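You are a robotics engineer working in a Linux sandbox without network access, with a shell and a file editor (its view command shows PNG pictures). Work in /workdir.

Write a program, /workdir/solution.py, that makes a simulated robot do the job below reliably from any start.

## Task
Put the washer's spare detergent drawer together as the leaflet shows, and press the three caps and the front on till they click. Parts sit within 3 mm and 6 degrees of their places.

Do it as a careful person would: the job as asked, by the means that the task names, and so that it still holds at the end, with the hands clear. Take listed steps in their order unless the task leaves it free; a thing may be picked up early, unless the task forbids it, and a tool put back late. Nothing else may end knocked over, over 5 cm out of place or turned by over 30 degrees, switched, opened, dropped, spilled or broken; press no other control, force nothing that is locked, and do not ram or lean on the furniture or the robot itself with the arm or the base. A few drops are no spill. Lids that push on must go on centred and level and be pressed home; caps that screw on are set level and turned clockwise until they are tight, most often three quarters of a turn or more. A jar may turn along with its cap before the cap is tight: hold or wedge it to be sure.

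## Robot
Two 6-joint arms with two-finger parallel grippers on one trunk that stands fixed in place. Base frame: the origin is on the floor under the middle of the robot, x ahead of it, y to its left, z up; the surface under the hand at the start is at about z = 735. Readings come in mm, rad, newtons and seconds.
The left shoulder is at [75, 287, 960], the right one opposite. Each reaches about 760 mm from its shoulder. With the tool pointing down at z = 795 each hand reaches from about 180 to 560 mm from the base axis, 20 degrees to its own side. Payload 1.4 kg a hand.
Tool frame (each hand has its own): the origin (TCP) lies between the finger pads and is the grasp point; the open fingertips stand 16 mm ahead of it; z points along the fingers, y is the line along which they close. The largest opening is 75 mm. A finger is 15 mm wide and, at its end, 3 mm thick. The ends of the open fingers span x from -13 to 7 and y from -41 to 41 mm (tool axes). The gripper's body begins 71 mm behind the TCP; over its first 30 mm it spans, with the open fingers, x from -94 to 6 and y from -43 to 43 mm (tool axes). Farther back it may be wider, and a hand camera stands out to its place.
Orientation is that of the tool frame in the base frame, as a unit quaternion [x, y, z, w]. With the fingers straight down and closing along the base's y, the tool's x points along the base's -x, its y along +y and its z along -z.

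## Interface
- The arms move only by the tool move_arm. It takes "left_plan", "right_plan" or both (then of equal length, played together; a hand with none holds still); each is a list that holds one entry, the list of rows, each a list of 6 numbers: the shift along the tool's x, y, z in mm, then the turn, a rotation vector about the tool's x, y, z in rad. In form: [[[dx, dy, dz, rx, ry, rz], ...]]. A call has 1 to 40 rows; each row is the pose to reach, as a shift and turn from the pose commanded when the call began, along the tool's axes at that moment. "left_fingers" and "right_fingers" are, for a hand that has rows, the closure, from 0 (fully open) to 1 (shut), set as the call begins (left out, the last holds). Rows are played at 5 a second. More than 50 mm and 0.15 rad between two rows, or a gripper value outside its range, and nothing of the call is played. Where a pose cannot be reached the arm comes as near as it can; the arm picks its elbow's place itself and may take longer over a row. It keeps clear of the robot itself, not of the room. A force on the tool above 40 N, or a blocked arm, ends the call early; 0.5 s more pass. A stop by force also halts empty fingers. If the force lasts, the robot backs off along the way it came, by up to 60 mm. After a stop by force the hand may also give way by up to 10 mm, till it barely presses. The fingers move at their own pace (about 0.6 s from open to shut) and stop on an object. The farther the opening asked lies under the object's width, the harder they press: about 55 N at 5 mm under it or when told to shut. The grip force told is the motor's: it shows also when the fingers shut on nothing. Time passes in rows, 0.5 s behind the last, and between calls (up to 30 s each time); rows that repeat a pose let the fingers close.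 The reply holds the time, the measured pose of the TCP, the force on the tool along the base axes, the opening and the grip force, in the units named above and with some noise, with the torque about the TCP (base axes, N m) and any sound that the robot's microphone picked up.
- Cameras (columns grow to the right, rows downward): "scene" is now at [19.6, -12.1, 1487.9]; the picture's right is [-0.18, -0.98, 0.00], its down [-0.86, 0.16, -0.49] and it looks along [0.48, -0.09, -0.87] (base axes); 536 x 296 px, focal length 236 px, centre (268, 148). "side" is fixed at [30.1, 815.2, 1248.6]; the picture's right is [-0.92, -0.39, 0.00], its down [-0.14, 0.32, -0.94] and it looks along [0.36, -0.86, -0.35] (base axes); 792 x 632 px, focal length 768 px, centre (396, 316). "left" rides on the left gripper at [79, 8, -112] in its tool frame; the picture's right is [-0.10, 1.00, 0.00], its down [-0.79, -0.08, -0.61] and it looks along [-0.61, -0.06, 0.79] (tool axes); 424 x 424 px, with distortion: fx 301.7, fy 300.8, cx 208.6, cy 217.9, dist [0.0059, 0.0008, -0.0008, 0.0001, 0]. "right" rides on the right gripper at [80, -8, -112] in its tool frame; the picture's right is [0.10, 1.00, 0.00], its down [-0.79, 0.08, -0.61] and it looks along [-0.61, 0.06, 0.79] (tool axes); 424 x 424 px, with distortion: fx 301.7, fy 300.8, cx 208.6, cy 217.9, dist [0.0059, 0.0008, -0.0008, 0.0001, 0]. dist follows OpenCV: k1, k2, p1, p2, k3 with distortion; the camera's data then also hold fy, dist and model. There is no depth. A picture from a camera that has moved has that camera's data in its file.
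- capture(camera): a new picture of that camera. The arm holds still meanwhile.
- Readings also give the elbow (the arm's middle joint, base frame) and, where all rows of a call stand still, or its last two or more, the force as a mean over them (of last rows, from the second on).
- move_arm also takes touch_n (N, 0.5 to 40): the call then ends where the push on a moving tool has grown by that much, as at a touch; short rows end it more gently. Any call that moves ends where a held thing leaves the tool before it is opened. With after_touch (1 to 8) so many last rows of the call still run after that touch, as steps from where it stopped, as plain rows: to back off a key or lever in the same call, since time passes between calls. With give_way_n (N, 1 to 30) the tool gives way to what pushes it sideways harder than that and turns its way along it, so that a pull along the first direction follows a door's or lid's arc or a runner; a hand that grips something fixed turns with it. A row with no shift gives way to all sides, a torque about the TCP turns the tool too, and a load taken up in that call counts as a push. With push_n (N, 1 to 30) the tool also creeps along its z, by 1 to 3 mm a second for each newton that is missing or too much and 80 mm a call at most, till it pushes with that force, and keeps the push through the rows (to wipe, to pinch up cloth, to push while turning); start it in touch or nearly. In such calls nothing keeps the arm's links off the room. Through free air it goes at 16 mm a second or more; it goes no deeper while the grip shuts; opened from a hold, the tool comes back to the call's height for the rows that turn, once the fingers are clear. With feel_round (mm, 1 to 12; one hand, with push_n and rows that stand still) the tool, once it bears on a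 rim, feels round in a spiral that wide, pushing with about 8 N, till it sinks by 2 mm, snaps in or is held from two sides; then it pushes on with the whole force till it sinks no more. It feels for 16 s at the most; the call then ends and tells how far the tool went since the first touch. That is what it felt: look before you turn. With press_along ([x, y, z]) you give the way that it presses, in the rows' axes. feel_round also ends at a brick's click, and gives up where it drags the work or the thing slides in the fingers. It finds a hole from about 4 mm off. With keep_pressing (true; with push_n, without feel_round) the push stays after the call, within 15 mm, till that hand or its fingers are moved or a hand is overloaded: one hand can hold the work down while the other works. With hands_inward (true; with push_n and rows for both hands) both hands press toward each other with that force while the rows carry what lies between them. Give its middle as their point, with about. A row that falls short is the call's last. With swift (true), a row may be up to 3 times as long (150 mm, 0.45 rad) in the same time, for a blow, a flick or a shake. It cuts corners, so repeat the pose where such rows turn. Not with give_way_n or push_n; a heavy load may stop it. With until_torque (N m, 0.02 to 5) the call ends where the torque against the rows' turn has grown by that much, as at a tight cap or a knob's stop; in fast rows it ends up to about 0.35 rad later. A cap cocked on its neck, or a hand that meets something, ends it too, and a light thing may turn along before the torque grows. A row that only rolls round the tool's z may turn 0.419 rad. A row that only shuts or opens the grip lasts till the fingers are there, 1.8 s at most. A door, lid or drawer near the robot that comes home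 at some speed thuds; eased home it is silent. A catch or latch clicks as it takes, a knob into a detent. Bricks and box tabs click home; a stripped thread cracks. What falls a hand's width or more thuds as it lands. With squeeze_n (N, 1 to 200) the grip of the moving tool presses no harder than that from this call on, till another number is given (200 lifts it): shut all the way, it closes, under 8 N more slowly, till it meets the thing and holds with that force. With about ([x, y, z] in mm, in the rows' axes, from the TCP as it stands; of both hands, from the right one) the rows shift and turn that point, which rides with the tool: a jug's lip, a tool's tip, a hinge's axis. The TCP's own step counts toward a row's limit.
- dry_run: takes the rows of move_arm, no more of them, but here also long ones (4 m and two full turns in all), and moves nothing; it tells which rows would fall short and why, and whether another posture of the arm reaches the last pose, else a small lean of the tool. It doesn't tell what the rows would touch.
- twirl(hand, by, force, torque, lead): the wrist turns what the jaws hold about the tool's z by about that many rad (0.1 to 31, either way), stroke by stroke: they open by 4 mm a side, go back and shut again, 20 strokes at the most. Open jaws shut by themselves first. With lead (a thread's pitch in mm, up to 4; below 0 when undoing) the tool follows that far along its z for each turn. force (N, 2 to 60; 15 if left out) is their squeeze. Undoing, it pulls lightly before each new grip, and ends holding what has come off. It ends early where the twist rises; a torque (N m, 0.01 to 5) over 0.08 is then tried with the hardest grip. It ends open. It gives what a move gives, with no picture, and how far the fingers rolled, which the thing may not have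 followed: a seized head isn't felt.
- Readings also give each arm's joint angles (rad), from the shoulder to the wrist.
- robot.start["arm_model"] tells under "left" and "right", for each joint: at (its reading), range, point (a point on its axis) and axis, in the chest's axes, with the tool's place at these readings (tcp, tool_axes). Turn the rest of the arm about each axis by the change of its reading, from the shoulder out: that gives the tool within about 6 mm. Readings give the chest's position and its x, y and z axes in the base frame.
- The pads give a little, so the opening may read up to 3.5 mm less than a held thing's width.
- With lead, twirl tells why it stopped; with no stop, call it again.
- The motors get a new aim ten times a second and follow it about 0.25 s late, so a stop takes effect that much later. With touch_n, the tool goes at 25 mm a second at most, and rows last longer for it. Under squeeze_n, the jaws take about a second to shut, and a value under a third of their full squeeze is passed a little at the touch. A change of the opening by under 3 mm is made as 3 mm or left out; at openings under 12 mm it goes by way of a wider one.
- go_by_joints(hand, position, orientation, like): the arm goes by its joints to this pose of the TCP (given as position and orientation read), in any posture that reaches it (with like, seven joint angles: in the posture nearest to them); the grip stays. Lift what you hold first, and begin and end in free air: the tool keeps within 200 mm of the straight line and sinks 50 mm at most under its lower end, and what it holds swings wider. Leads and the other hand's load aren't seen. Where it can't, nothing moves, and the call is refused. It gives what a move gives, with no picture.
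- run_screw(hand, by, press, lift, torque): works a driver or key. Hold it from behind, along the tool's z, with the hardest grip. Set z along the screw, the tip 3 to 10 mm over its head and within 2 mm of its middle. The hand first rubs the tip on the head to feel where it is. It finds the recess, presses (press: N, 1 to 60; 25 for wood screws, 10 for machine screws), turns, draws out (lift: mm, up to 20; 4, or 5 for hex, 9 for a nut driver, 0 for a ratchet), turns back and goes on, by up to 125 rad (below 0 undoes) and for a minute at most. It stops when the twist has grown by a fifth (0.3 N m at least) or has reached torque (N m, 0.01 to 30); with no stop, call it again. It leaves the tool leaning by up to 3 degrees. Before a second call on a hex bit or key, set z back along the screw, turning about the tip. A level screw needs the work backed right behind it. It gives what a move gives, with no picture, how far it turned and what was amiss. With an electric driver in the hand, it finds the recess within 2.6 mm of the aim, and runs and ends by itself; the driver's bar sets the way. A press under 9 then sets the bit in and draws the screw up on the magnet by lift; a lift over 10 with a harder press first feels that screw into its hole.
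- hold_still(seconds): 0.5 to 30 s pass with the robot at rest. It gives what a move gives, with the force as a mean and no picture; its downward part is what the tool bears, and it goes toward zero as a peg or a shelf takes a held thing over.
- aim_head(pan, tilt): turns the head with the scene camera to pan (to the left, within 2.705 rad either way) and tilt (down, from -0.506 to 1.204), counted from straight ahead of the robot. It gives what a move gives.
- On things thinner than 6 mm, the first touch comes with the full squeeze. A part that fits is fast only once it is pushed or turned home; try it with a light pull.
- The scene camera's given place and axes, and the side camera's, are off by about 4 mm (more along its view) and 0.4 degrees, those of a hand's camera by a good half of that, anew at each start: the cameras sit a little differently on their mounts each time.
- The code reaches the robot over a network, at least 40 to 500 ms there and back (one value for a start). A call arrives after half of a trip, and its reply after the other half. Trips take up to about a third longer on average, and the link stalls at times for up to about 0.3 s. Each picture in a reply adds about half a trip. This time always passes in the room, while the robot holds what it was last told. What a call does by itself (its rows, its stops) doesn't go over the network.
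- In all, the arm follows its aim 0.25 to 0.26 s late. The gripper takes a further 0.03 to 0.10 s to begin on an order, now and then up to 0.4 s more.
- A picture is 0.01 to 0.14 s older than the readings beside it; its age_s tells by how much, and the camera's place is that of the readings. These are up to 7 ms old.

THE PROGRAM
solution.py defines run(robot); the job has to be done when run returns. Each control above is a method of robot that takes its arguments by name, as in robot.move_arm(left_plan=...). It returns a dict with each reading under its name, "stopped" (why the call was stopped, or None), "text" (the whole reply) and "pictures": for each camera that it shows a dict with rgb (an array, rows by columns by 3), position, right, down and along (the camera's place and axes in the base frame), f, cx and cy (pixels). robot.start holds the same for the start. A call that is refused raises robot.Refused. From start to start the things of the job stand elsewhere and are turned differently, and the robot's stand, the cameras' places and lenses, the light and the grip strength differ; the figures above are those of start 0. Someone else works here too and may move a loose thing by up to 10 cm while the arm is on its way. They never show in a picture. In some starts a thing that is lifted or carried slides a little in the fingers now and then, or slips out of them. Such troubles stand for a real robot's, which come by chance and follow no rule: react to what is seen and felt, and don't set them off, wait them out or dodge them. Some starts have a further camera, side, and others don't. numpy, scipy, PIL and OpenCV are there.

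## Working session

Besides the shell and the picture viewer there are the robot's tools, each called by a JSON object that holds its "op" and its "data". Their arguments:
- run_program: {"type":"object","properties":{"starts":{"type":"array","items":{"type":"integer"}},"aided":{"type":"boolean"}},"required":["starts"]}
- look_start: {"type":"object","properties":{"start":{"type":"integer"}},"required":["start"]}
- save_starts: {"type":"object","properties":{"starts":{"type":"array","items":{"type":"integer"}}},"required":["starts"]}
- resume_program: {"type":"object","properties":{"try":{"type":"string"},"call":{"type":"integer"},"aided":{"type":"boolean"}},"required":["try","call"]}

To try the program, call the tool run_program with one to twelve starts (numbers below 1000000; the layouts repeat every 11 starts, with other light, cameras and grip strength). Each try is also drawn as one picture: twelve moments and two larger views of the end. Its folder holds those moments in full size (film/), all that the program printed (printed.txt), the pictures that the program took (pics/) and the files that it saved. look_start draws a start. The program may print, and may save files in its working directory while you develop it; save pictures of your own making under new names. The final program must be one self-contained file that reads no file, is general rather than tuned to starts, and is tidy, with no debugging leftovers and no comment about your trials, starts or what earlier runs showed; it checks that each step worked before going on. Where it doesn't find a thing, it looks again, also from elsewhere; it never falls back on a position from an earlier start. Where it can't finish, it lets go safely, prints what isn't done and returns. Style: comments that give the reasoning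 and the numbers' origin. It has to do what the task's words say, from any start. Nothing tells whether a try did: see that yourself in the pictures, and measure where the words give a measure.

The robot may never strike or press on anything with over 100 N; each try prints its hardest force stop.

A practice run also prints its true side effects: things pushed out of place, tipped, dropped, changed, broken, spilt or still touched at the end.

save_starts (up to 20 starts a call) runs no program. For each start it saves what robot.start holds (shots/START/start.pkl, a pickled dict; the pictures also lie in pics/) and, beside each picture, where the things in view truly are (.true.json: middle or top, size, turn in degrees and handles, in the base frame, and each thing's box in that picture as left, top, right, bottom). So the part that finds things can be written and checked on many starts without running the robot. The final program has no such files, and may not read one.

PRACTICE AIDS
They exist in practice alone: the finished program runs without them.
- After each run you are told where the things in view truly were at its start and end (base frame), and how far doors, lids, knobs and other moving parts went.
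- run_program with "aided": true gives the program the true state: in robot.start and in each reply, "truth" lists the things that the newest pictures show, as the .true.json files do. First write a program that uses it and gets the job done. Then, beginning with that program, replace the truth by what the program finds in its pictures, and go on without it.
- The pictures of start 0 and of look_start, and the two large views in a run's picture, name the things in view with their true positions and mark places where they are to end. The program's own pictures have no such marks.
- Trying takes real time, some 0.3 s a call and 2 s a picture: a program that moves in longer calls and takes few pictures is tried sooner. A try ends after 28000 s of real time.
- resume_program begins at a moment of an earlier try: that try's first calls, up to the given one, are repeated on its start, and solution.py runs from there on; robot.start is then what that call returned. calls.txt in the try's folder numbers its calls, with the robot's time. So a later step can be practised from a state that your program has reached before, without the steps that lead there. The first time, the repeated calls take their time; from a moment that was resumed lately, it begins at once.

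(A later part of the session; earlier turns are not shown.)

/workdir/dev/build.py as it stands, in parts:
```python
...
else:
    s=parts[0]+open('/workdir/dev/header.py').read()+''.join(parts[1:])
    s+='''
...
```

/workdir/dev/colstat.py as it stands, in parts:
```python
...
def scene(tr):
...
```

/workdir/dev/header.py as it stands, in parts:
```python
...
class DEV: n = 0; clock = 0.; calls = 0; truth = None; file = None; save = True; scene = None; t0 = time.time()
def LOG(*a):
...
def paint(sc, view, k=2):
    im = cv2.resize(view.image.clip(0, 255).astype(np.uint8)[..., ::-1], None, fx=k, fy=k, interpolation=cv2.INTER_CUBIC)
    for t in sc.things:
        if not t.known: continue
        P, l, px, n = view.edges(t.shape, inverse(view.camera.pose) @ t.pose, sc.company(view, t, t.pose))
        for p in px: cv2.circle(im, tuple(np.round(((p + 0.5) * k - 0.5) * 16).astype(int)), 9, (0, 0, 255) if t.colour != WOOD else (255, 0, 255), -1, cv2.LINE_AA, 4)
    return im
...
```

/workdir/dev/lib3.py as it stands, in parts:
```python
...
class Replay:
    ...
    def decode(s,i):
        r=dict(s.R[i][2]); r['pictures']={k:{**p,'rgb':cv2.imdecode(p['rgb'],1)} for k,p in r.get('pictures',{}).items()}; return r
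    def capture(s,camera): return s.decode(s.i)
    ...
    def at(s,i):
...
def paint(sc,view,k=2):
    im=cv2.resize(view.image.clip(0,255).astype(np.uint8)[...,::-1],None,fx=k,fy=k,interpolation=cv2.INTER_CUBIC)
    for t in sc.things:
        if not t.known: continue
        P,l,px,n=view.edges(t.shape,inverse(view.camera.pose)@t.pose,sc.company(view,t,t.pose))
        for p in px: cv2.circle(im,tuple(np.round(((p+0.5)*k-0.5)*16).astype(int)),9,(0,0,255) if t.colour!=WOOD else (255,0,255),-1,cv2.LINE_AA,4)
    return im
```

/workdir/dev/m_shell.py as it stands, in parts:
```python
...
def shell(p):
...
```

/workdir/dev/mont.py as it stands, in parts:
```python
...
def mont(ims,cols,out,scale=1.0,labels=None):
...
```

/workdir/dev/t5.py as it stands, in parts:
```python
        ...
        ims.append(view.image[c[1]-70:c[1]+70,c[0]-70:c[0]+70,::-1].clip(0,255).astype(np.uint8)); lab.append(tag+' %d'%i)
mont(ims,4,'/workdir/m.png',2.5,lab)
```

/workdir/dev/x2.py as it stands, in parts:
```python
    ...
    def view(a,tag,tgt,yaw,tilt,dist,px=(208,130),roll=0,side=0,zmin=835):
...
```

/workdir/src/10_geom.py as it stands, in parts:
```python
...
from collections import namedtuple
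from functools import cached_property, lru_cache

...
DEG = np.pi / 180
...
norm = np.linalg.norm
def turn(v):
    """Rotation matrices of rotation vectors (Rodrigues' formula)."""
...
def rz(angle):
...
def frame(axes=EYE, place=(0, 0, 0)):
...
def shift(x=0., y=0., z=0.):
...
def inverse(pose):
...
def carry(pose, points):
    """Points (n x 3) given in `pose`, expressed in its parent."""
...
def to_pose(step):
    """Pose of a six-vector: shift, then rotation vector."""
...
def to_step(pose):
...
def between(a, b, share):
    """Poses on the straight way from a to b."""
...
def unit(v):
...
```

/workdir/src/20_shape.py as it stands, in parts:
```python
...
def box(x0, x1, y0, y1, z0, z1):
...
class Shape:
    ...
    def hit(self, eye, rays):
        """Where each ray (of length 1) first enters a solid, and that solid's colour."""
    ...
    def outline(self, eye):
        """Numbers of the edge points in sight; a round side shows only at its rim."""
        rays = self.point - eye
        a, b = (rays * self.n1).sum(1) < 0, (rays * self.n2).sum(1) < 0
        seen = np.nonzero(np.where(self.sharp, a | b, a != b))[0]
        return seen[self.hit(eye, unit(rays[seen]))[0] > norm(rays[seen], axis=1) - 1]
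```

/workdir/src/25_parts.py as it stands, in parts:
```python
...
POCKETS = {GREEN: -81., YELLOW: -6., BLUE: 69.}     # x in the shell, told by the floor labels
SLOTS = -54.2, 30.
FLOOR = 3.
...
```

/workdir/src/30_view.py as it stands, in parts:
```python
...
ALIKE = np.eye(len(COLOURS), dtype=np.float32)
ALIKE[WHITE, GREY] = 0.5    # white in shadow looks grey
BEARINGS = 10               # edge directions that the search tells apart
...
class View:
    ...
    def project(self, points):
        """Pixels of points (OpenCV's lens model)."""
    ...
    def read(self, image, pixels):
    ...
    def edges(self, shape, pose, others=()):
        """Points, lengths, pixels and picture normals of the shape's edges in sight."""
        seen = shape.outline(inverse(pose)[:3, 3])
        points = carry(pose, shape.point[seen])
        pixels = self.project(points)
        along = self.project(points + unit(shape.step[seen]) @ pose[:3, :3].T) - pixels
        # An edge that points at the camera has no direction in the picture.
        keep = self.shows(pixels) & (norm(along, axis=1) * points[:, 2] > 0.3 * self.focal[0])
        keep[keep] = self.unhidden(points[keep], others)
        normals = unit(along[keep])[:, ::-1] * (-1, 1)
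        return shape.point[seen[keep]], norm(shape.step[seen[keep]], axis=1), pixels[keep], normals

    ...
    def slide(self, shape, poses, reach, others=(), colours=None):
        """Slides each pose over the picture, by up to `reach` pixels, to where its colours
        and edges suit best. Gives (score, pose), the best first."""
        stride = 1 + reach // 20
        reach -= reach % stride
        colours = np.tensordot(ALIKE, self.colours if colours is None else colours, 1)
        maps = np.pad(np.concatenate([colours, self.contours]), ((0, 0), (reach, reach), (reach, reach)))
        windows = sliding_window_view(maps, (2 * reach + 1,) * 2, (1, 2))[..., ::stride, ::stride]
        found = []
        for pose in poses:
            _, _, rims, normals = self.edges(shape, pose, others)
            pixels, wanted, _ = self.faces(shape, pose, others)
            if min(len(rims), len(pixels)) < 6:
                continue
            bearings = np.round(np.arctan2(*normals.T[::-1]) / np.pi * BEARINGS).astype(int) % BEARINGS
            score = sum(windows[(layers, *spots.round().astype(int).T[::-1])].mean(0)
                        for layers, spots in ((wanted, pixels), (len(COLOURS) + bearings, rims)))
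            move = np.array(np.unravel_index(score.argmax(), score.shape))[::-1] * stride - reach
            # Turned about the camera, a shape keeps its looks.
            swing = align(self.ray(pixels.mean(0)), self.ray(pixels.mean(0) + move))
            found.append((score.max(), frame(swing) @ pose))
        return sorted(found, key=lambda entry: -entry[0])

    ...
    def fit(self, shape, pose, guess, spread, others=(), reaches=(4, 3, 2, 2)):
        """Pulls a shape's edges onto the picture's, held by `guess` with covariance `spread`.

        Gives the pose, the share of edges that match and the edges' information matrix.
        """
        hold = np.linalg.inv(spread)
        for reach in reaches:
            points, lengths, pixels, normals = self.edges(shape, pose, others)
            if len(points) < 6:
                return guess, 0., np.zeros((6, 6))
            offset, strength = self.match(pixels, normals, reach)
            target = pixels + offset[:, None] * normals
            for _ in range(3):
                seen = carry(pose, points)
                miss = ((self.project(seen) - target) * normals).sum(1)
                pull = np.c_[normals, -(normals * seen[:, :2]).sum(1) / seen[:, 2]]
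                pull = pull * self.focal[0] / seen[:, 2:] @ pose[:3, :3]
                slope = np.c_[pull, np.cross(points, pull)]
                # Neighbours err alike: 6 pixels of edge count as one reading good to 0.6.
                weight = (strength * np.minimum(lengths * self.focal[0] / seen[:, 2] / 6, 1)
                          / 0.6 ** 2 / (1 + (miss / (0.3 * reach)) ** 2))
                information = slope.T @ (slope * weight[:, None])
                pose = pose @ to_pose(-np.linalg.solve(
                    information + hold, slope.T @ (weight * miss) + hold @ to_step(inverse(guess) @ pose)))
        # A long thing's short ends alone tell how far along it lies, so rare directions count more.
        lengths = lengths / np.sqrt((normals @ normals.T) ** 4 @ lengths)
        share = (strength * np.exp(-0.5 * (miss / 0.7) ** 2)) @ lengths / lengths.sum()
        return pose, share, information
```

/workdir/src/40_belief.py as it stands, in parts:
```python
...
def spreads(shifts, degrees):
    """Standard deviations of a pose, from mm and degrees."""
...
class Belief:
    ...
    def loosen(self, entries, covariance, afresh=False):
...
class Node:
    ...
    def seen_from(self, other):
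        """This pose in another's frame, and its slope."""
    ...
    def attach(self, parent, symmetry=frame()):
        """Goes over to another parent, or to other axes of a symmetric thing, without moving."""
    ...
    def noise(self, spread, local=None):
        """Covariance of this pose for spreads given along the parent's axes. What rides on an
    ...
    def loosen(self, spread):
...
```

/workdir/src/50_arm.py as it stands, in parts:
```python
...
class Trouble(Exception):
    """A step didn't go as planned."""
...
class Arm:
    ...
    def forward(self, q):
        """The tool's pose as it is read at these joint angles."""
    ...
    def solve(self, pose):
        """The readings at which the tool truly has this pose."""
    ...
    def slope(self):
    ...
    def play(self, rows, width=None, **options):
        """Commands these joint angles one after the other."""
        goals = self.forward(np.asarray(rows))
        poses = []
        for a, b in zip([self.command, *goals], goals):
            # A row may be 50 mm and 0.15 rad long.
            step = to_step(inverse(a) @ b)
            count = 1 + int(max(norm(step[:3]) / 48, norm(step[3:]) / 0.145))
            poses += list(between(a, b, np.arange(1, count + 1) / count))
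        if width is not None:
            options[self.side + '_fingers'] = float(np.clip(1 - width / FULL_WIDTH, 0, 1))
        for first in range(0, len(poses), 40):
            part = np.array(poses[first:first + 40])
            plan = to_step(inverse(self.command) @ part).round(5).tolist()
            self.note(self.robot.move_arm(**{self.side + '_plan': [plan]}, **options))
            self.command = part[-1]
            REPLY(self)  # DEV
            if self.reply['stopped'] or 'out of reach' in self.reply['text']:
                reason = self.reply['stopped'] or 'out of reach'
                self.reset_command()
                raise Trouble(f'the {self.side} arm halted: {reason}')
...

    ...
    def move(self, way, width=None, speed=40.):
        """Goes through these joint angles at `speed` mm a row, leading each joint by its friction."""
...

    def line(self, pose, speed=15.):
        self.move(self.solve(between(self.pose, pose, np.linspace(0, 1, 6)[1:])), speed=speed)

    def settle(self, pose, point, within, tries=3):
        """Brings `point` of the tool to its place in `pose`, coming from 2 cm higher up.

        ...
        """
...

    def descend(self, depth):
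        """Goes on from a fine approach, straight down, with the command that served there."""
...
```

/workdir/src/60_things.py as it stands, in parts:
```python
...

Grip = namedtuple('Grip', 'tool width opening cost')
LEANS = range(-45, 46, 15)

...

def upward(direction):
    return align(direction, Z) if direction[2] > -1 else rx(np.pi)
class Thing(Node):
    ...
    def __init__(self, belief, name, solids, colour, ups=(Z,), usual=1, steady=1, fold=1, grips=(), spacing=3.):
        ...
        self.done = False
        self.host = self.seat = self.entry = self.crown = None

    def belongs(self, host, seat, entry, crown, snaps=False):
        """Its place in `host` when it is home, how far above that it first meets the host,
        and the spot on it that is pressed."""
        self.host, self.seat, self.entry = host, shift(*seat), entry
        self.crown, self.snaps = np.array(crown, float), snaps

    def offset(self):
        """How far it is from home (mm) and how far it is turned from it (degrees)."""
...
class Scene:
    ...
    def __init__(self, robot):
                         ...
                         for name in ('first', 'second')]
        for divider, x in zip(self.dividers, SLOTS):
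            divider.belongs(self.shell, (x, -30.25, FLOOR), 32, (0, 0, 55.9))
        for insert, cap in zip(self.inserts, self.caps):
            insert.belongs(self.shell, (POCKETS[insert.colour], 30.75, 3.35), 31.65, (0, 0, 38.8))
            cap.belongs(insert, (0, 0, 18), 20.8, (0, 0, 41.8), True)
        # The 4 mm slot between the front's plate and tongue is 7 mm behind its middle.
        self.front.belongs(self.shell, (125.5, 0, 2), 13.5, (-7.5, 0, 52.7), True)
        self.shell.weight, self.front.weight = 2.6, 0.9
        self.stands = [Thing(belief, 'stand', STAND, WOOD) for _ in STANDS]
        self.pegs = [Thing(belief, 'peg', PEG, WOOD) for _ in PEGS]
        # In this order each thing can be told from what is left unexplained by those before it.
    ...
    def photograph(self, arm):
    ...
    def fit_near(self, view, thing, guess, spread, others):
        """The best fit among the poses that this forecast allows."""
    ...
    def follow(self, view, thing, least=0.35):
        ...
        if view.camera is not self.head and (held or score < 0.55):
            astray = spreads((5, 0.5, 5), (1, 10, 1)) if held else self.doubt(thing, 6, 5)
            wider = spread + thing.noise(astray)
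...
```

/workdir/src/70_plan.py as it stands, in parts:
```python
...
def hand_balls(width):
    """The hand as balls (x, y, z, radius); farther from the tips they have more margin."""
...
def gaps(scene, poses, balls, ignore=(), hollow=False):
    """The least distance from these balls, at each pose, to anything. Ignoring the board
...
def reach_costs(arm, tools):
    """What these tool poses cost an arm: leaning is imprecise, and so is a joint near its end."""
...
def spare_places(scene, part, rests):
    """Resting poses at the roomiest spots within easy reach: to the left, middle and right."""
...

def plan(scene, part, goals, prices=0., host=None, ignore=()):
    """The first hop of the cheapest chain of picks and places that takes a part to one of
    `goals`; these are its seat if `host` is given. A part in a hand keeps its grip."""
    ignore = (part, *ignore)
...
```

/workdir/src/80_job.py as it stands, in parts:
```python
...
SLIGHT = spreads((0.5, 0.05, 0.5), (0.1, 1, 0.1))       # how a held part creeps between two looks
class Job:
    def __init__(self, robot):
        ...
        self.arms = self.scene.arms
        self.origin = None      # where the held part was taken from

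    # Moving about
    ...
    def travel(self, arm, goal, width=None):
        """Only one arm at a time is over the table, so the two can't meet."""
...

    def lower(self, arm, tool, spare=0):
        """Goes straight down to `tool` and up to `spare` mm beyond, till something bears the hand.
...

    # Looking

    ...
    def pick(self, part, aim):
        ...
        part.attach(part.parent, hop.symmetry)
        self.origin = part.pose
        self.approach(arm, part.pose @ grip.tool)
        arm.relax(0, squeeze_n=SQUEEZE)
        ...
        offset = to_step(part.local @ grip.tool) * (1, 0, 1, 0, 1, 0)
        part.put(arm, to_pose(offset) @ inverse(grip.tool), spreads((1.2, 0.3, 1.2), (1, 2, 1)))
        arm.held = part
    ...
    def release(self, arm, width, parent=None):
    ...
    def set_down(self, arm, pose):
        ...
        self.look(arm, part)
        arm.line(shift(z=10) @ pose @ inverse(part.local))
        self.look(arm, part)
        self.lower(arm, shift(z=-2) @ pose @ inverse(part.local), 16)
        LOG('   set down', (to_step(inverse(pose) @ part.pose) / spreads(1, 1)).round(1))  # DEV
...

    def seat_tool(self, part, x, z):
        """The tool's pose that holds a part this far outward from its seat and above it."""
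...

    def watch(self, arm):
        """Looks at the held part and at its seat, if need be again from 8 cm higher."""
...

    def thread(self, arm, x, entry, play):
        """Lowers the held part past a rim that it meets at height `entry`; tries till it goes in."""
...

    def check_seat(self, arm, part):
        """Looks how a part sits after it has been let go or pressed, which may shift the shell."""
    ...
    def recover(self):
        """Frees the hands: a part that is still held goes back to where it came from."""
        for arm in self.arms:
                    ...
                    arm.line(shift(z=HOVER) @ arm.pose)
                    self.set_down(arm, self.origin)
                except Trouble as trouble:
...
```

```bash
cd /workdir; cp -r src src_011; python3 - <<'EOF'
import re
def sub(f,a,b,n=1):
    s=open(f).read(); assert s.count(a)>=1,(f,a); open(f,'w').write(s.replace(a,b) if n==0 else s.replace(a,b,n))
f='src/30_view.py'
sub(f,"ALIKE[WHITE, GREY] = 0.5    # white in shadow looks grey","ALIKE[WHITE, GREY] = ALIKE[GREY, WHITE] = 0.5       # white in shadow looks like grey in full light")
sub(f,'''        """Points, lengths, pixels and picture normals of the shape's edges in sight."""
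        seen = shape.outline(inverse(pose)[:3, 3])''','''        """Points, lengths, pixels and picture normals of the shape's edges in sight, and for
        each 1 or -1 if its normal points out of or into the shape, 0 at a crease."""
        seen, rim = shape.outline(inverse(pose)[:3, 3])''')
sub(f,'''        return shape.point[seen[keep]], norm(shape.step[seen[keep]], axis=1), pixels[keep], normals''',
'''        seen, pixels = seen[keep], pixels[keep]
        beside = self.project(carry(pose, (shape.point + shape.n1 + shape.n2)[seen])) - pixels
        outward = np.sign((beside * normals).sum(1)) * rim[keep]
        return shape.point[seen], norm(shape.step[seen], axis=1), pixels, normals, outward''')
sub(f,"_, _, rims, normals = self.edges(shape, pose, others)","rims, normals = self.edges(shape, pose, others)[2:4]")
sub(f,"points, lengths, pixels, normals = self.edges","points, lengths, pixels, normals, outward = self.edges")
sub(f,'''        hold = np.linalg.inv(spread)
''','''        # Blur makes thin things look up to half a pixel stouter, which mustn't pass for nearness;
        # so the swelling of the outline is a seventh unknown.
        hold, swell = block_diag(np.linalg.inv(spread), 1 / 0.4 ** 2), 0.
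''')
sub(f,"miss = ((self.project(seen) - target) * normals).sum(1)","miss = ((self.project(seen) - target) * normals).sum(1) + swell * outward")
sub(f,"slope = np.c_[pull, np.cross(points, pull)]","slope = np.c_[pull, np.cross(points, pull), outward]")
sub(f,'''                pose = pose @ to_pose(-np.linalg.solve(
                    information + hold, slope.T @ (weight * miss) + hold @ to_step(inverse(guess) @ pose)))
''','''                astray = np.append(to_step(inverse(guess) @ pose), swell)
                step = -np.linalg.solve(information + hold, slope.T @ (weight * miss) + hold @ astray)
                pose, swell = pose @ to_pose(step[:6]), swell + step[6]
        information = (information - np.outer(information[6], information[6]) / (information + hold)[6, 6])[:6, :6]
        self.swell = swell  # DEV
''')
f='src/20_shape.py'
sub(f,'''"""Numbers of the edge points in sight; a round side shows only at its rim."""''','''"""Numbers of the edge points in sight, and which of them lie on a rim, where one of the
        two faces is turned away. A round side shows only there."""''')
sub(f,'''        return seen[self.hit(eye, unit(rays[seen]))[0] > norm(rays[seen], axis=1) - 1]''','''        seen = seen[self.hit(eye, unit(rays[seen]))[0] > norm(rays[seen], axis=1) - 1]
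        return seen, (a != b)[seen]''')
for f in ('dev/header.py','dev/lib2.py','dev/lib3.py'):
    s=open(f).read().replace("P, l, px, n = view","P, l, px, n, _ = view").replace("P,l,px,n=view","P,l,px,n,_=view"); open(f,'w').write(s)
EOF
cd dev; cat > t7.py <<'EOF'
from lib3 import *
# free in-plane fit of the held divider, from the grasp prior
for st in map(int,sys.argv[1].split(',')):
    rp=Replay('11:%d'%st); sc=rp.scene; print('==',st); n=0; prior=None
    for i in list(rp.snaps):
        arm,things=rp.at(i); t=things[-1]
        if t not in sc.dividers or not arm.held:
            if prior is not None: break
            continue
        if prior is None: prior=t.local.copy()
        t.local=prior.copy(); view=sc.photograph(arm); guess=t.seen_from(view.camera)[0]
        o=''
        for sp in (spreads((1.2,.5,1.2),(1,2,1)),spreads((6,.5,6),(1,10,1))):
            score,pose,info=sc.fit_near(view,t,guess,t.noise(sp),[])
            pose,share,info=view.fit(t.shape,pose,guess,t.noise(sp),[],(2,))
            o+=' | %.2f %s sw %.2f sd %s'%(score,(to_step(inverse(guess)@pose)/spreads(1,1))[:4].round(1),view.swell,(np.sqrt(np.diag(np.linalg.inv(info+np.linalg.inv(t.noise(sp)))))/spreads(1,1))[1:4].round(1))
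        print(i,o); n+=1
        if n>3: break
EOF
export OMP_NUM_THREADS=1; python3 t7.py 1,3,4,5,6,7,8,9,10
```

```text
== 1
59  | 0.60 [-0.  -0.3 -0.1 -0.6] sw 0.24 sd [0.6 1.1 0.7] | 0.60 [-0.  -0.   0.9 -0.8] sw 0.23 sd [1.5 4.5 0.9]
61  | 0.74 [-0.1 -0.5 -0.  -0.6] sw 0.15 sd [0.6 1.1 0.7] | 0.75 [ 0.8  1.1  4.7 -1. ] sw -0.25 sd [1.5 4.7 0.9]
65  | 0.78 [-0.2 -0.3  0.1 -0.2] sw 0.02 sd [0.6 1.1 0.7] | 0.78 [-0.2 -0.3  0.2 -0.2] sw 0.02 sd [1.5 4.3 0.9]
69  | 0.77 [-0.2 -0.4  0.  -0.3] sw 0.02 sd [0.6 1.1 0.7] | 0.77 [-0.2 -0.4 -0.1 -0.3] sw 0.02 sd [1.5 4.3 0.9]
== 3
47  | 0.76 [-0.1  0.7  0.1  0.5] sw 0.09 sd [0.6 1.1 0.7] | 0.76 [-0.2  1.5  2.2  0.4] sw 0.03 sd [1.4 4.2 0.9]
49  | 0.75 [1.  0.7 0.2 0.5] sw -0.15 sd [0.6 1.1 0.7] | 0.75 [0.8 2.1 4.7 0.1] sw -0.26 sd [1.5 4.7 0.9]
53  | 0.80 [1.  0.7 0.2 0.5] sw -0.15 sd [0.6 1.1 0.7] | 0.78 [-0.2  0.9  1.2  0.4] sw 0.07 sd [1.4 4.3 0.9]
57  | 0.78 [1.1 0.7 0.2 0.5] sw -0.12 sd [0.6 1.1 0.7] | 0.73 [-0.1  1.   1.5  0.3] sw 0.07 sd [1.5 4.3 0.9]
== 4
50  | 0.73 [0.1 1.4 0.1 0.8] sw 0.10 sd [0.4 1.2 0.8] | 0.74 [0.1 1.4 0.1 0.7] sw 0.10 sd [0.7 5.  1. ]
52  | 0.60 [-1.5  0.6  0.   1. ] sw -0.16 sd [0.4 1.2 0.8] | 0.61 [-1.5  0.6  0.9  1.4] sw -0.15 sd [0.7 5.5 0.9]
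56  | 0.65 [-1.6  1.4  0.2  0.1] sw -0.11 sd [0.4 1.2 0.8] | 0.67 [-1.5  1.2  1.1 -0.3] sw -0.16 sd [0.8 5.4 0.9]
60  | 0.67 [-1.6  1.5  0.2  0.2] sw -0.11 sd [0.5 1.2 0.9] | 0.72 [-1.5 -2.6  1.  -6.2] sw -0.25 sd [1.2 5.2 0.9]
== 5
48  | 0.72 [ 1.5 -0.7  1.6  0.9] sw -0.14 sd [0.7 1.  0.7] | 0.75 [1.2 1.3 5.2 0.3] sw -0.28 sd [2.1 3.9 1.2]
50  | 0.72 [ 1.4 -0.6  1.5  0.7] sw -0.09 sd [0.7 1.  0.8] | 0.73 [ 1.   2.4  7.1 -0.4] sw -0.29 sd [2.  3.9 1.2]
54  | 0.75 [ 1.3 -0.5  1.5  1. ] sw -0.15 sd [0.7 1.  0.7] | 0.78 [1.  2.  6.  0.1] sw -0.28 sd [2.1 3.9 1.2]
== 6
46  | 0.79 [-0.   0.5  0.1  0.7] sw -0.04 sd [0.6 1.1 0.8] | 0.80 [-0.1  0.8  0.8  0.8] sw -0.06 sd [1.5 4.2 1. ]
48  | 0.74 [1.2 0.2 0.2 0. ] sw -0.20 sd [0.6 1.1 0.7] | 0.75 [ 1.   1.6  5.  -0.5] sw -0.31 sd [1.5 4.7 0.9]
52  | 0.68 [1.2 0.1 0.2 0.1] sw -0.22 sd [0.6 1.1 0.7] | 0.69 [ 0.9  1.5  4.7 -0.4] sw -0.32 sd [1.5 4.7 0.9]
56  | 0.72 [1.2 0.1 0.2 0.1] sw -0.25 sd [0.6 1.1 0.7] | 0.73 [ 0.9  1.5  4.6 -0.3] sw -0.35 sd [1.5 4.7 0.9]
== 7
46  | 0.82 [ 0.  -0.1  0.4  0.6] sw 0.15 sd [0.6 1.1 0.7] | 0.82 [-0.   0.4  1.6  0.7] sw 0.12 sd [1.5 4.3 0.9]
48  | 0.76 [ 1.1 -0.1  0.5  0.3] sw -0.07 sd [0.6 1.1 0.7] | 0.76 [ 0.8  1.8  6.4 -0.2] sw -0.21 sd [1.5 4.6 0.9]
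52  | 0.72 [ 1.1 -0.   0.5  0.4] sw -0.07 sd [0.6 1.1 0.7] | 0.72 [ 0.8  1.8  6.1 -0.1] sw -0.20 sd [1.6 4.7 0.9]
57  | 0.72 [ 1.1 -0.2  0.4  0.2] sw -0.16 sd [0.6 1.1 0.7] | 0.72 [ 0.8  1.7  6.5 -0.4] sw -0.22 sd [1.5 4.6 0.9]
== 8
47  | 0.79 [ 0.1  1.1 -0.1  0.8] sw -0.03 sd [0.6 1.1 0.7] | 0.76 [0.1 1.5 1.1 0.7] sw -0.05 sd [1.4 4.1 0.9]
49  | 0.58 [ 1.2  0.5  0.  -0.4] sw 0.00 sd [0.6 1.1 0.7] | 0.58 [-0.   1.   2.3 -1. ] sw 0.17 sd [1.3 4.2 0.8]
53  | 0.56 [ 1.1  0.6 -0.  -0.2] sw -0.09 sd [0.6 1.1 0.7] | 0.57 [ 0.8  2.3  5.4 -1. ] sw -0.22 sd [1.4 4.6 0.8]
55  | 0.60 [ 0.   0.5 -0.3 -0.2] sw 0.02 sd [0.6 1.1 0.7] | 0.60 [ 0.1  0.2 -1.2 -0.3] sw 0.04 sd [1.4 4.4 0.9]
== 9
47  | 0.84 [-0.1 -0.8  0.4 -0. ] sw 0.09 sd [0.6 1.1 0.7] | 0.84 [-0.2 -0.4  1.6 -0. ] sw 0.05 sd [1.5 4.5 0.9]
49  | 0.68 [ 0.5 -0.9  0.3 -0.5] sw 0.14 sd [0.6 1.1 0.7] | 0.68 [ 0.4  0.1  3.3 -0.8] sw 0.08 sd [1.5 4.7 0.9]
53  | 0.71 [ 0.4 -0.9  0.4 -0.4] sw 0.16 sd [0.6 1.1 0.7] | 0.72 [ 0.3  0.3  4.2 -0.8] sw 0.08 sd [1.5 4.7 0.9]
57  | 0.71 [ 0.4 -1.1  0.4 -0.6] sw 0.15 sd [0.6 1.1 0.7] | 0.69 [ 0.2  0.1  4.2 -1. ] sw 0.06 sd [1.5 4.7 0.9]
== 10
48  | 0.84 [0.  0.2 0.4 0.8] sw 0.11 sd [0.6 1.1 0.7] | 0.84 [-0.1  0.7  1.9  0.8] sw 0.07 sd [1.4 4.  0.9]
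50  | 0.69 [ 0.1 -0.2  0.2 -0. ] sw 0.21 sd [0.6 1.1 0.7] | 0.70 [ 0.   0.5  2.3 -0.2] sw 0.15 sd [1.3 4.  0.8]
```

```bash
cd /workdir/dev; cat > t8.py <<'EOF'
from lib3 import *
ims=[];lab=[]
for st,idx in ((7,(46,48)),(4,(50,56))):
    rp=Replay('11:%d'%st); sc=rp.scene; prior=None
    for i in idx:
        arm,things=rp.at(i); t=things[-1]
        if prior is None: prior=t.local.copy()
        t.local=prior.copy(); view=sc.photograph(arm); guess=t.seen_from(view.camera)[0]
        score,pose,info=sc.fit_near(view,t,guess,t.noise(spreads((1.2,.5,1.2),(1,2,1))),[])
        print((to_step(inverse(guess)@pose)/spreads(1,1)).round(1))
        c=view.project(carry(guess,np.array([[0,0,20.]])))[0].astype(int); k=5; x0,y0=c[0]-25,c[1]-65
        raw=cv2.resize(rp.capture(0)['pictures'][arm.side]['rgb'][y0:y0+130,x0:x0+50,::-1],None,fx=k,fy=k,interpolation=cv2.INTER_CUBIC)
        ims.append(raw); lab.append(i); im=raw.copy()
        for P,col in ((guess,(0,255,0)),(pose,(0,0,255))):
            for p in view.edges(t.shape,P)[2]: cv2.circle(im,tuple(np.round(((p-(x0,y0)+0.5)*k-0.5)*16).astype(int)),18,col,-1,cv2.LINE_AA,4)
        ims.append(im); lab.append('')
mont(ims,8,'/workdir/m.png',0.8,lab)
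EOF
export OMP_NUM_THREADS=1; python3 t8.py
```

```text
[ 0.  -0.1  0.4  0.6 -0.   0.3]
[ 1.1 -0.1  0.5  0.3 -0.9  1.8]
[0.1 1.4 0.1 0.8 0.1 0.2]
[-1.6  1.4  0.2  0.1  2.   0.7]
```

View /workdir/m.png

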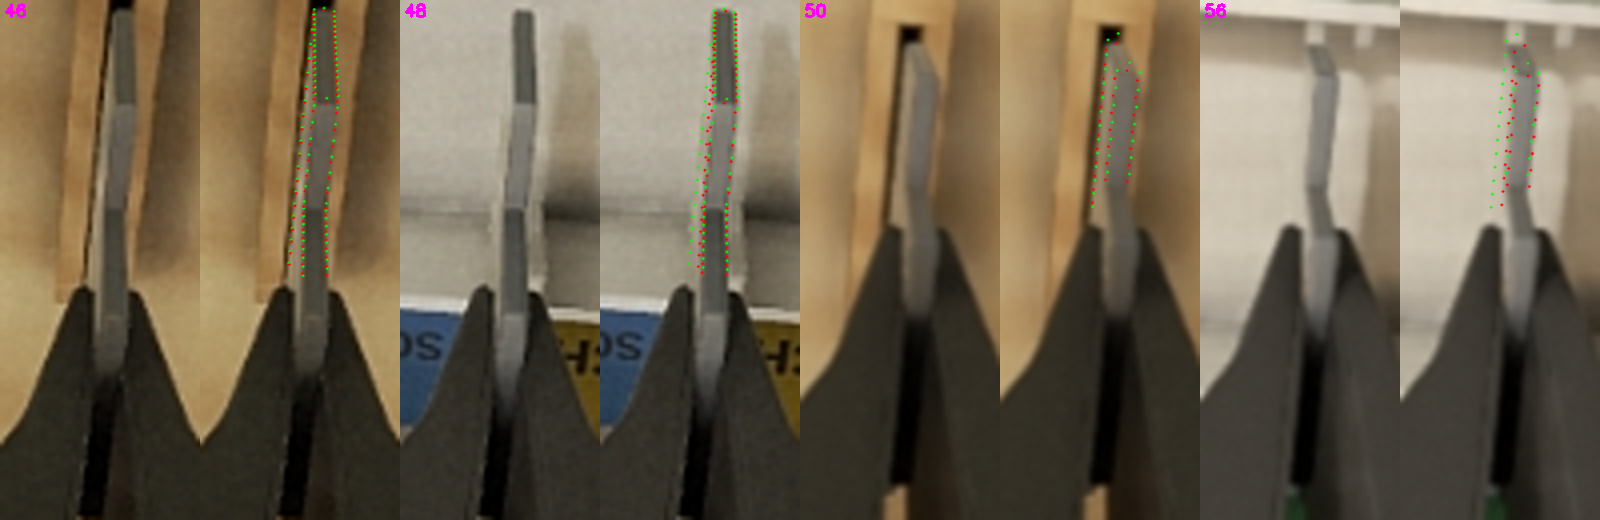

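```bash
cd /workdir; cat > dev/ed.py <<'EOF'
def sub(f,a,b,n=1):
    f='/workdir/src/'+f if '/' not in f else f
    import glob; f=glob.glob(f+'*')[0]
    s=open(f).read(); assert s.count(a)>=1,(f,a); assert n==0 or s.count(a)==1,('twice',f,a); open(f,'w').write(s.replace(a,b))
def cut(f,a,b,new):
    import glob; f=glob.glob('/workdir/src/'+f+'*')[0]; s=open(f).read(); i=s.index(a); j=s.index(b,i); open(f,'w').write(s[:i]+new+s[j:])
EOF
cd dev; python3 - <<'EOF'
from ed import *
sub('20','''        a, b = (rays * self.n1).sum(1) < 0, (rays * self.n2).sum(1) < 0
''','''        # A flat face seen at under 5 degrees mirrors what is behind it, and its far edges vanish.
        least = np.sin(5 * DEG) * self.sharp
        a, b = ((unit(rays) * normal).sum(1) < -least for normal in (self.n1, self.n2))
''')
sub('80','spreads((1.2, 0.3, 1.2), (1, 2, 1))','spreads((1.2, 0.3, 1.2), (0.5, 2, 0.5))')
sub('60','spreads((5, 0.5, 5), (1, 10, 1))','spreads((5, 0.2, 5), (0.3, 10, 0.3))')
EOF
sed -i 's/(1,2,1)/(.5,2,.5)/; s/(1,10,1)/(.5,10,.5)/' t7.py; export OMP_NUM_THREADS=1; python3 t7.py 1,3,4,5,6,7,8,9,10 | awk 'NR%5!=0' | cut -c1-130
python3 - <<'EOF'
from lib3 import *
for st in range(11):
    rp=Replay('11:%d'%st)
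    for i in rp.snaps:
        arm,things=rp.at(i)
        if arm.held and len(things)>1: print(st,arm.side,(arm.q/DEG).round(),rp.scene.shell.pose[:3,3].round()); break
EOF
```

```text
== 1
59  | 0.58 [ 0.  -0.2 -0.1 -0.5] sw 0.16 sd [0.6 1.1 0.7] | 0.58 [-0.  -0.3 -0.1 -0.7] sw 0.18 sd [1.5 4.7 0.9]
61  | 0.76 [ 0.  -0.4 -0.  -0.5] sw 0.08 sd [0.6 1.1 0.7] | 0.76 [-0.  -0.3  0.4 -0.7] sw 0.07 sd [1.5 4.7 0.9]
65  | 0.78 [-0.1 -0.3  0.1 -0.2] sw 0.00 sd [0.6 1.1 0.7] | 0.79 [-0.1 -0.1  0.8 -0.3] sw -0.01 sd [1.5 4.7 0.9]
== 3
47  | 0.74 [-0.1  0.7  0.   0.5] sw 0.04 sd [0.6 1.1 0.7] | 0.74 [-0.2  1.4  2.   0.4] sw 0.01 sd [1.5 4.6 0.9]
49  | 0.79 [-0.   0.5  0.   0.4] sw 0.09 sd [0.6 1.1 0.7] | 0.79 [-0.1  1.   1.4  0.3] sw 0.06 sd [1.5 4.7 0.9]
53  | 0.85 [-0.   0.6  0.   0.5] sw 0.07 sd [0.6 1.1 0.7] | 0.84 [-0.1  1.   1.3  0.4] sw 0.05 sd [1.5 4.7 0.9]
== 4
50  | 0.70 [0.1 1.5 0.1 0.8] sw 0.19 sd [0.4 1.2 0.8] | 0.71 [0.1 1.5 0.1 0.8] sw 0.20 sd [0.6 4.9 1. ]
52  | 0.67 [ 0.   0.9  0.3 -0.5] sw 0.29 sd [0.4 1.2 0.8] | 0.69 [ 0.1  0.7  0.9 -1. ] sw 0.25 sd [0.8 4.8 0.9]
56  | 0.69 [-0.1  1.6  0.2  0.3] sw 0.26 sd [0.4 1.2 0.8] | 0.71 [-0.   1.4  1.3 -0. ] sw 0.22 sd [0.7 4.8 0.9]
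== 5
48  | 0.65 [ 0.1 -1.1  1.3  0.6] sw 0.17 sd [0.7 1.  0.7] | 0.67 [ 0.1 -0.8  1.4  1.1] sw 0.17 sd [2.  3.7 1.2]
50  | 0.78 [-0.1 -0.9  1.3  0.6] sw 0.17 sd [0.7 1.  0.7] | 0.79 [-0.1  0.   2.8  0.6] sw 0.14 sd [2.  3.6 1.2]
54  | 0.81 [-0.1 -0.8  1.3  0.8] sw 0.15 sd [0.7 0.9 0.7] | 0.83 [-0.1 -0.7  1.3  1.1] sw 0.14 sd [2.  3.6 1.2]
46  | 0.77 [0.  0.5 0.2 0.7] sw -0.08 sd [0.6 1.1 0.8] | 0.77 [-0.   0.9  1.1  0.8] sw -0.10 sd [1.5 4.5 1. ]
48  | 0.78 [ 0.1  0.   0.  -0. ] sw 0.03 sd [0.6 1.1 0.7] | 0.78 [ 0.1  0.2  0.8 -0.1] sw 0.02 sd [1.5 4.6 0.9]
52  | 0.72 [ 0.1 -0.   0.  -0. ] sw 0.03 sd [0.6 1.1 0.7] | 0.72 [ 0.   0.2  0.6 -0.1] sw 0.02 sd [1.5 4.6 0.9]
56  | 0.76 [ 0.  -0.   0.1  0. ] sw 0.01 sd [0.6 1.1 0.7] | 0.76 [-0.   0.3  1.  -0.1] sw -0.00 sd [1.5 4.6 0.9]
46  | 0.81 [-0.  -0.   0.3  0.6] sw 0.10 sd [0.6 1.1 0.7] | 0.81 [-0.   0.2  0.9  0.8] sw 0.09 sd [1.6 4.5 0.9]
48  | 0.80 [-0.1 -0.3  0.3  0.2] sw 0.16 sd [0.6 1.1 0.7] | 0.80 [-0.1  0.1  1.3  0.2] sw 0.14 sd [1.5 4.5 0.9]
52  | 0.75 [-0.1 -0.2  0.3  0.4] sw 0.17 sd [0.6 1.1 0.7] | 0.75 [-0.1  0.2  1.5  0.4] sw 0.15 sd [1.5 4.5 0.9]
57  | 0.76 [-0.1 -0.4  0.3  0.1] sw 0.16 sd [0.6 1.1 0.7] | 0.76 [-0.2  0.   1.7  0. ] sw 0.13 sd [1.5 4.5 0.9]
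47  | 0.78 [ 0.1  1.1 -0.1  0.8] sw -0.05 sd [0.6 1.1 0.7] | 0.77 [0.  1.6 1.4 0.6] sw -0.06 sd [1.5 4.5 0.9]
49  | 0.62 [ 0.1  0.3 -0.2 -0.5] sw 0.20 sd [0.5 1.1 0.7] | 0.62 [ 0.1  0.8  1.5 -0.9] sw 0.17 sd [1.4 4.6 0.9]
53  | 0.61 [ 0.1  0.5 -0.2 -0.3] sw 0.12 sd [0.5 1.1 0.7] | 0.61 [ 0.1  0.8  1.  -0.5] sw 0.09 sd [1.5 4.7 0.9]
55  | 0.62 [ 0.2  0.5 -0.3 -0.2] sw -0.01 sd [0.5 1.1 0.7] | 0.62 [ 0.2  0.4 -0.4 -0.3] sw -0.00 sd [1.5 4.8 0.9]
47  | 0.82 [ 0.  -0.8  0.4  0. ] sw 0.00 sd [0.6 1.1 0.7] | 0.82 [-0.  -0.3  1.7 -0. ] sw -0.02 sd [1.6 5.  0.9]
49  | 0.66 [ 0.  -0.9  0.2 -0.4] sw 0.14 sd [0.6 1.1 0.7] | 0.67 [ 0.  -0.7  1.1 -0.5] sw 0.13 sd [1.6 5.1 0.9]
53  | 0.71 [-0.  -1.   0.2 -0.4] sw 0.18 sd [0.6 1.1 0.7] | 0.72 [-0.1 -0.7  1.  -0.5] sw 0.16 sd [1.6 5.1 0.9]
57  | 0.71 [-0.1 -1.2  0.3 -0.6] sw 0.18 sd [0.6 1.1 0.7] | 0.71 [-0.1 -1.   1.1 -0.8] sw 0.17 sd [1.6 5.1 0.9]
48  | 0.83 [0.  0.2 0.4 0.8] sw 0.06 sd [0.6 1.1 0.7] | 0.83 [-0.1  0.7  1.8  0.9] sw 0.03 sd [1.4 4.3 0.9]
50  | 0.75 [ 0.1 -0.1  0.2  0. ] sw 0.14 sd [0.5 1.1 0.7] | 0.76 [ 0.1  0.3  1.6 -0.1] sw 0.11 sd [1.4 4.3 0.9]
1 right [36. 31. 95. 55.  1. 42.] [301.  -5. 735.]
3 right [40. 29. 99. 51.  0. 40.] [282.  -1. 735.]
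4 right [51. 51. 67. 73. 12. 50.] [289.   2. 735.]
5 right [ 42.  27. 100.  39.  -9.  28.] [316.   4. 735.]
6 right [ 41.  28. 102.  50.   1.  50.] [282.   1. 735.]
7 right [ 47.  28. 100.  47.  -2.  48.] [321.   2. 735.]
8 right [ 34.  28. 102.  48.   2.  41.] [302. -20. 735.]
9 right [50. 35. 89. 54.  1. 47.] [322. -38. 735.]
10 right [52. 42. 78. 60.  1. 51.] [321.   1. 735.]
```

```bash
cd /workdir/dev; python3 - <<'EOF'
from ed import *
# joint limits
sub('50','''        goals = self.forward(np.asarray(rows))
''','''        goals = self.forward(np.clip(rows, self.limits[0] + DEG, self.limits[1] - DEG))
''')
sub('50','''    def line(self, pose, speed=15.):
        self.move(self.solve(between(self.pose, pose, np.linspace(0, 1, 6)[1:])), speed=speed)
''','''    def line(self, *poses, speed=15.):
        """Goes straight from pose to pose."""
        legs = [between(a, b, np.linspace(0, 1, 6)[1:]) for a, b in zip([self.pose, *poses], poses)]
        self.move(self.solve(np.concatenate(legs)), speed=speed)
''')
sub('50','def settle(self, pose, point, within, tries=3):','def settle(self, pose, point, within, tries=2):')
# hooks
sub('60','''Grip = namedtuple('Grip', 'tool width opening cost')
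''','''Grip = namedtuple('Grip', 'tool width opening cost')
''')
sub('60','''def upward(direction):''','''# A seat leaves under 1 mm of play a side, and the arm is sure only to 2 mm. So a part is tipped
# and held off to one side (`clear`) till its lowest `corner` is past the rim; then it is led back
# till it bears on the rim's side, which lines it up. Its last edge is `lead` mm above that corner.
Hook = namedtuple('Hook', 'corner tip clear lead')


def hooks(corners, degrees, clear):
    """Hooks that tip a part toward each of these corners; `clear` counts toward the corner too."""
    ways = [unit(np.sign(np.round(corner, 3))) for corner in corners]
    return [Hook(np.array(corner, float), degrees * DEG * np.cross(Z, way), clear * way, 0)
            for corner, way in zip(corners, ways)]


def upward(direction):''')
sub('60','''        self.host = self.seat = self.entry = self.crown = None

    def belongs(self, host, seat, entry, crown, snaps=False):
        """Its place in `host` when it is home, how far above that it first meets the host,
        and the spot on it that is pressed."""
        self.host, self.seat, self.entry = host, shift(*seat), entry
''','''        self.host = self.seat = self.entry = self.hooks = self.crown = None

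    def belongs(self, host, seat, entry, hooks, crown, snaps=False):
        """Its place in `host` when it is home, how far above that it meets the host's rim,
        how it gets past that, and the spot on it that is pressed."""
        self.host, self.seat, self.entry, self.hooks = host, shift(*seat), entry, hooks
''')
cut('60','''        for divider, x in zip(self.dividers, SLOTS):''','''        self.shell.weight''','''        for divider, x in zip(self.dividers, SLOTS):
            divider.belongs(self.shell, (x, -30.25, FLOOR), 32, hooks([28.4 * Y, -28.4 * Y], 8, -2), (0, 0, 55.9))
        for insert, cap in zip(self.inserts, self.caps):
            insert.belongs(self.shell, (POCKETS[insert.colour], 30.75, 3.35), 31.65,
                           hooks(box(-35.2, 35.2, -28, 28, 0, 0)[::2], 8, -3.2), (0, 0, 38.8))
            cap.belongs(insert, (0, 0, 18), 20.8, hooks(5.3 * rz(np.arange(8) * 45 * DEG) @ X, 12, 2), (0, 0, 41.8), True)
        # The 4 mm slot between the front's plate and tongue is 7 mm behind its middle. The plate
        # reaches 19.5 mm lower than the tongue, so the front needs no tipping.
        self.front.belongs(self.shell, (125.5, 0, 2), 13.5, [Hook(-5 * X, 0 * X, 2.5 * X, 19.5)], (-7.5, 0, 52.7), True)
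''')
cut('80','    def lower(self, arm, tool, spare=0):','    # Looking','''    def lower(self, arm, tool):
        """Goes straight down to `tool`, or till something bears the hand. No step asks for more
        than 7 mm, which press with about 4 N."""
        while (height := arm.pose[2, 3] - tool[2, 3]) > 2:
            arm.line(shift(z=max(height - 7, 0)) @ tool, speed=4)
            LOG('   lower', round(height, 1), (arm.pose[:3, 3] - tool[:3, 3]).round(1))  # DEV
            if arm.pose[2, 3] - tool[2, 3] > height - 2:
                break

''')
sub('80','self.lower(arm, shift(z=-2) @ pose @ inverse(part.local), 16)','self.lower(arm, shift(z=-18) @ pose @ inverse(part.local))')
sub('80','''        arm.line(shift(z=10) @ pose @ inverse(part.local))
''','''        arm.line(shift(z=8) @ pose @ inverse(part.local))
''')
cut('80','    def seat_tool(self, part, x, z):','    def watch','''    def seat_tool(self, part, hook, aside, z, tip):
        """The tool's pose that holds a part z above its entry, with these shares of the hook's
        offset and tip."""
        tipped = frame(turn(tip * hook.tip), hook.corner + aside * hook.clear + (part.entry + z) * Z)
        return part.host.pose @ part.seat @ tipped @ frame(place=-hook.corner) @ inverse(part.local)

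''')
cut('80','    def thread(self','    def check_seat','''    def thread(self, arm, hook):
        """Tries to get the held part past the rim of its seat; tells whether it went in."""
        part = arm.held
        tool = partial(self.seat_tool, part, hook)
        self.travel(arm, arm.solve(tool(1, hook.lead + 25, 1)))
        self.watch(arm)
        for _ in range(3):
            corner = carry(part.local, hook.corner[None])[0]
            arm.settle(tool(1, hook.lead + 6, 1), corner, 1)
            self.watch(arm)
            miss = carry(arm.pose, corner[None])[0] - carry(tool(1, hook.lead + 6, 1), corner[None])[0]
            LOG('   miss', miss.round(2), hook.corner.round())  # DEV
            if norm(miss[:2]) < 1.5:
                break
        arm.descend(miss[2] + 9 + hook.lead / 2)
        LOG('   dipped', (to_step(inverse(tool(0, 0, 1) @ part.local @ frame(place=hook.corner)) @ part.pose @ frame(place=hook.corner)) / spreads(1, 1)).round(1))  # DEV
        # Leaning on the rim with 5 mm of command gives about 1 N, too little to move the shell.
        arm.line(tool(-2.2, hook.lead / 2 - 5, 1), tool(-2.2, -7, 0.3), tool(-1.5, -8, 0), speed=3)
        LOG('   hooked', (part.offset() - part.entry * np.eye(6)[2]).round(1))  # DEV
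        for wiggle in False, True:
            if wiggle:
                share = np.linspace(0, 1, 19)[1:]
                spiral = (rz(share * 6 * np.pi) @ X) * (2 + 6 * share[:, None])
                arm.line(*frame(place=spiral) @ tool(0, part.offset()[2] - part.entry - 4, 0), speed=3)
                LOG('   wiggled', (part.offset() - part.entry * np.eye(6)[2]).round(1))  # DEV
            self.lower(arm, tool(0, -14, 0))
            LOG('   went', (part.offset() - part.entry * np.eye(6)[2]).round(1))  # DEV
            # A divider may still sit on the ribs, 3.4 mm under the rim.
            if part.offset()[2] < part.entry - 6.5:
                return True
        part.loosen(2 * SLIGHT)
        arm.line(shift(z=hook.lead + 20) @ arm.pose)
        return False

    def fit_in(self, hop):
        """Puts the held part into its seat, as far as it goes by itself."""
        arm, part = hop.arm, hop.arm.held
        seat = part.host.pose @ part.seat
        part.attach(arm, min(part.symmetries, key=lambda turned: norm(hop.end @ turned - seat)))
        arm.snapped = False

        def cost(hook):
            """A corner on the camera's side is seen best."""
            return reach_costs(arm, self.seat_tool(part, hook, 0, 0, 1)) - unit(hook.corner) @ part.local[0, :3]

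        ranked = sorted(part.hooks, key=cost)
        if not any(self.thread(arm, hook) for hook in (ranked[:3] * 6)[:6]):
            raise Trouble(f'the {part.name} won\\'t go in')
        # The fingers on an insert end 2 mm lower than the shell's rim will be.
        self.lower(arm, self.seat_tool(part, ranked[0], 0, (4 if part in self.scene.inserts else -5) - part.entry, 0))
        LOG('   lowered', part.offset().round(2))  # DEV
        self.release(arm, arm.width + 12, part.host)
        self.check_seat(arm, part)

''')
sub('10','cached_property, lru_cache','cached_property, lru_cache, partial')
sub('80','''        self.origin = None      # where the held part was taken from
''','')
sub('80','''        self.origin = part.pose
''','')
sub('80','''        """Frees the hands: a part that is still held goes back to where it came from."""''','''        """Frees the hands: a part that is still held is set down on a free place."""''')
sub('80','self.set_down(arm, self.origin)','self.set_down(arm, resting_place(self.scene, arm))')
sub('70','''def plan(scene''','''def resting_place(scene, arm):
    """The best place to set down what an arm holds, with the grip that it has."""
    part = arm.held
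    places = spare_places(scene, part, [EYE, *part.rests[:part.steady]])[:, None] @ part.symmetries
    tools = places.reshape(-1, 4, 4) @ inverse(part.local)
    costs = reach_costs(arm, tools) + np.maximum(6 - gaps(scene, tools, hand_balls(round(arm.width)), [part]), 0)
    return tools[costs.argmin()] @ part.local


def plan(scene''')
sub('70',''' these are its seat if `host` is given. A part in a hand keeps its grip."""''',''' these are its seat if `host` is given."""''')
EOF
cd ..; grep -n "line(.*, [0-9]*)$" src/*.py; python3 dev/build.py
```

```text
1909 lines
```

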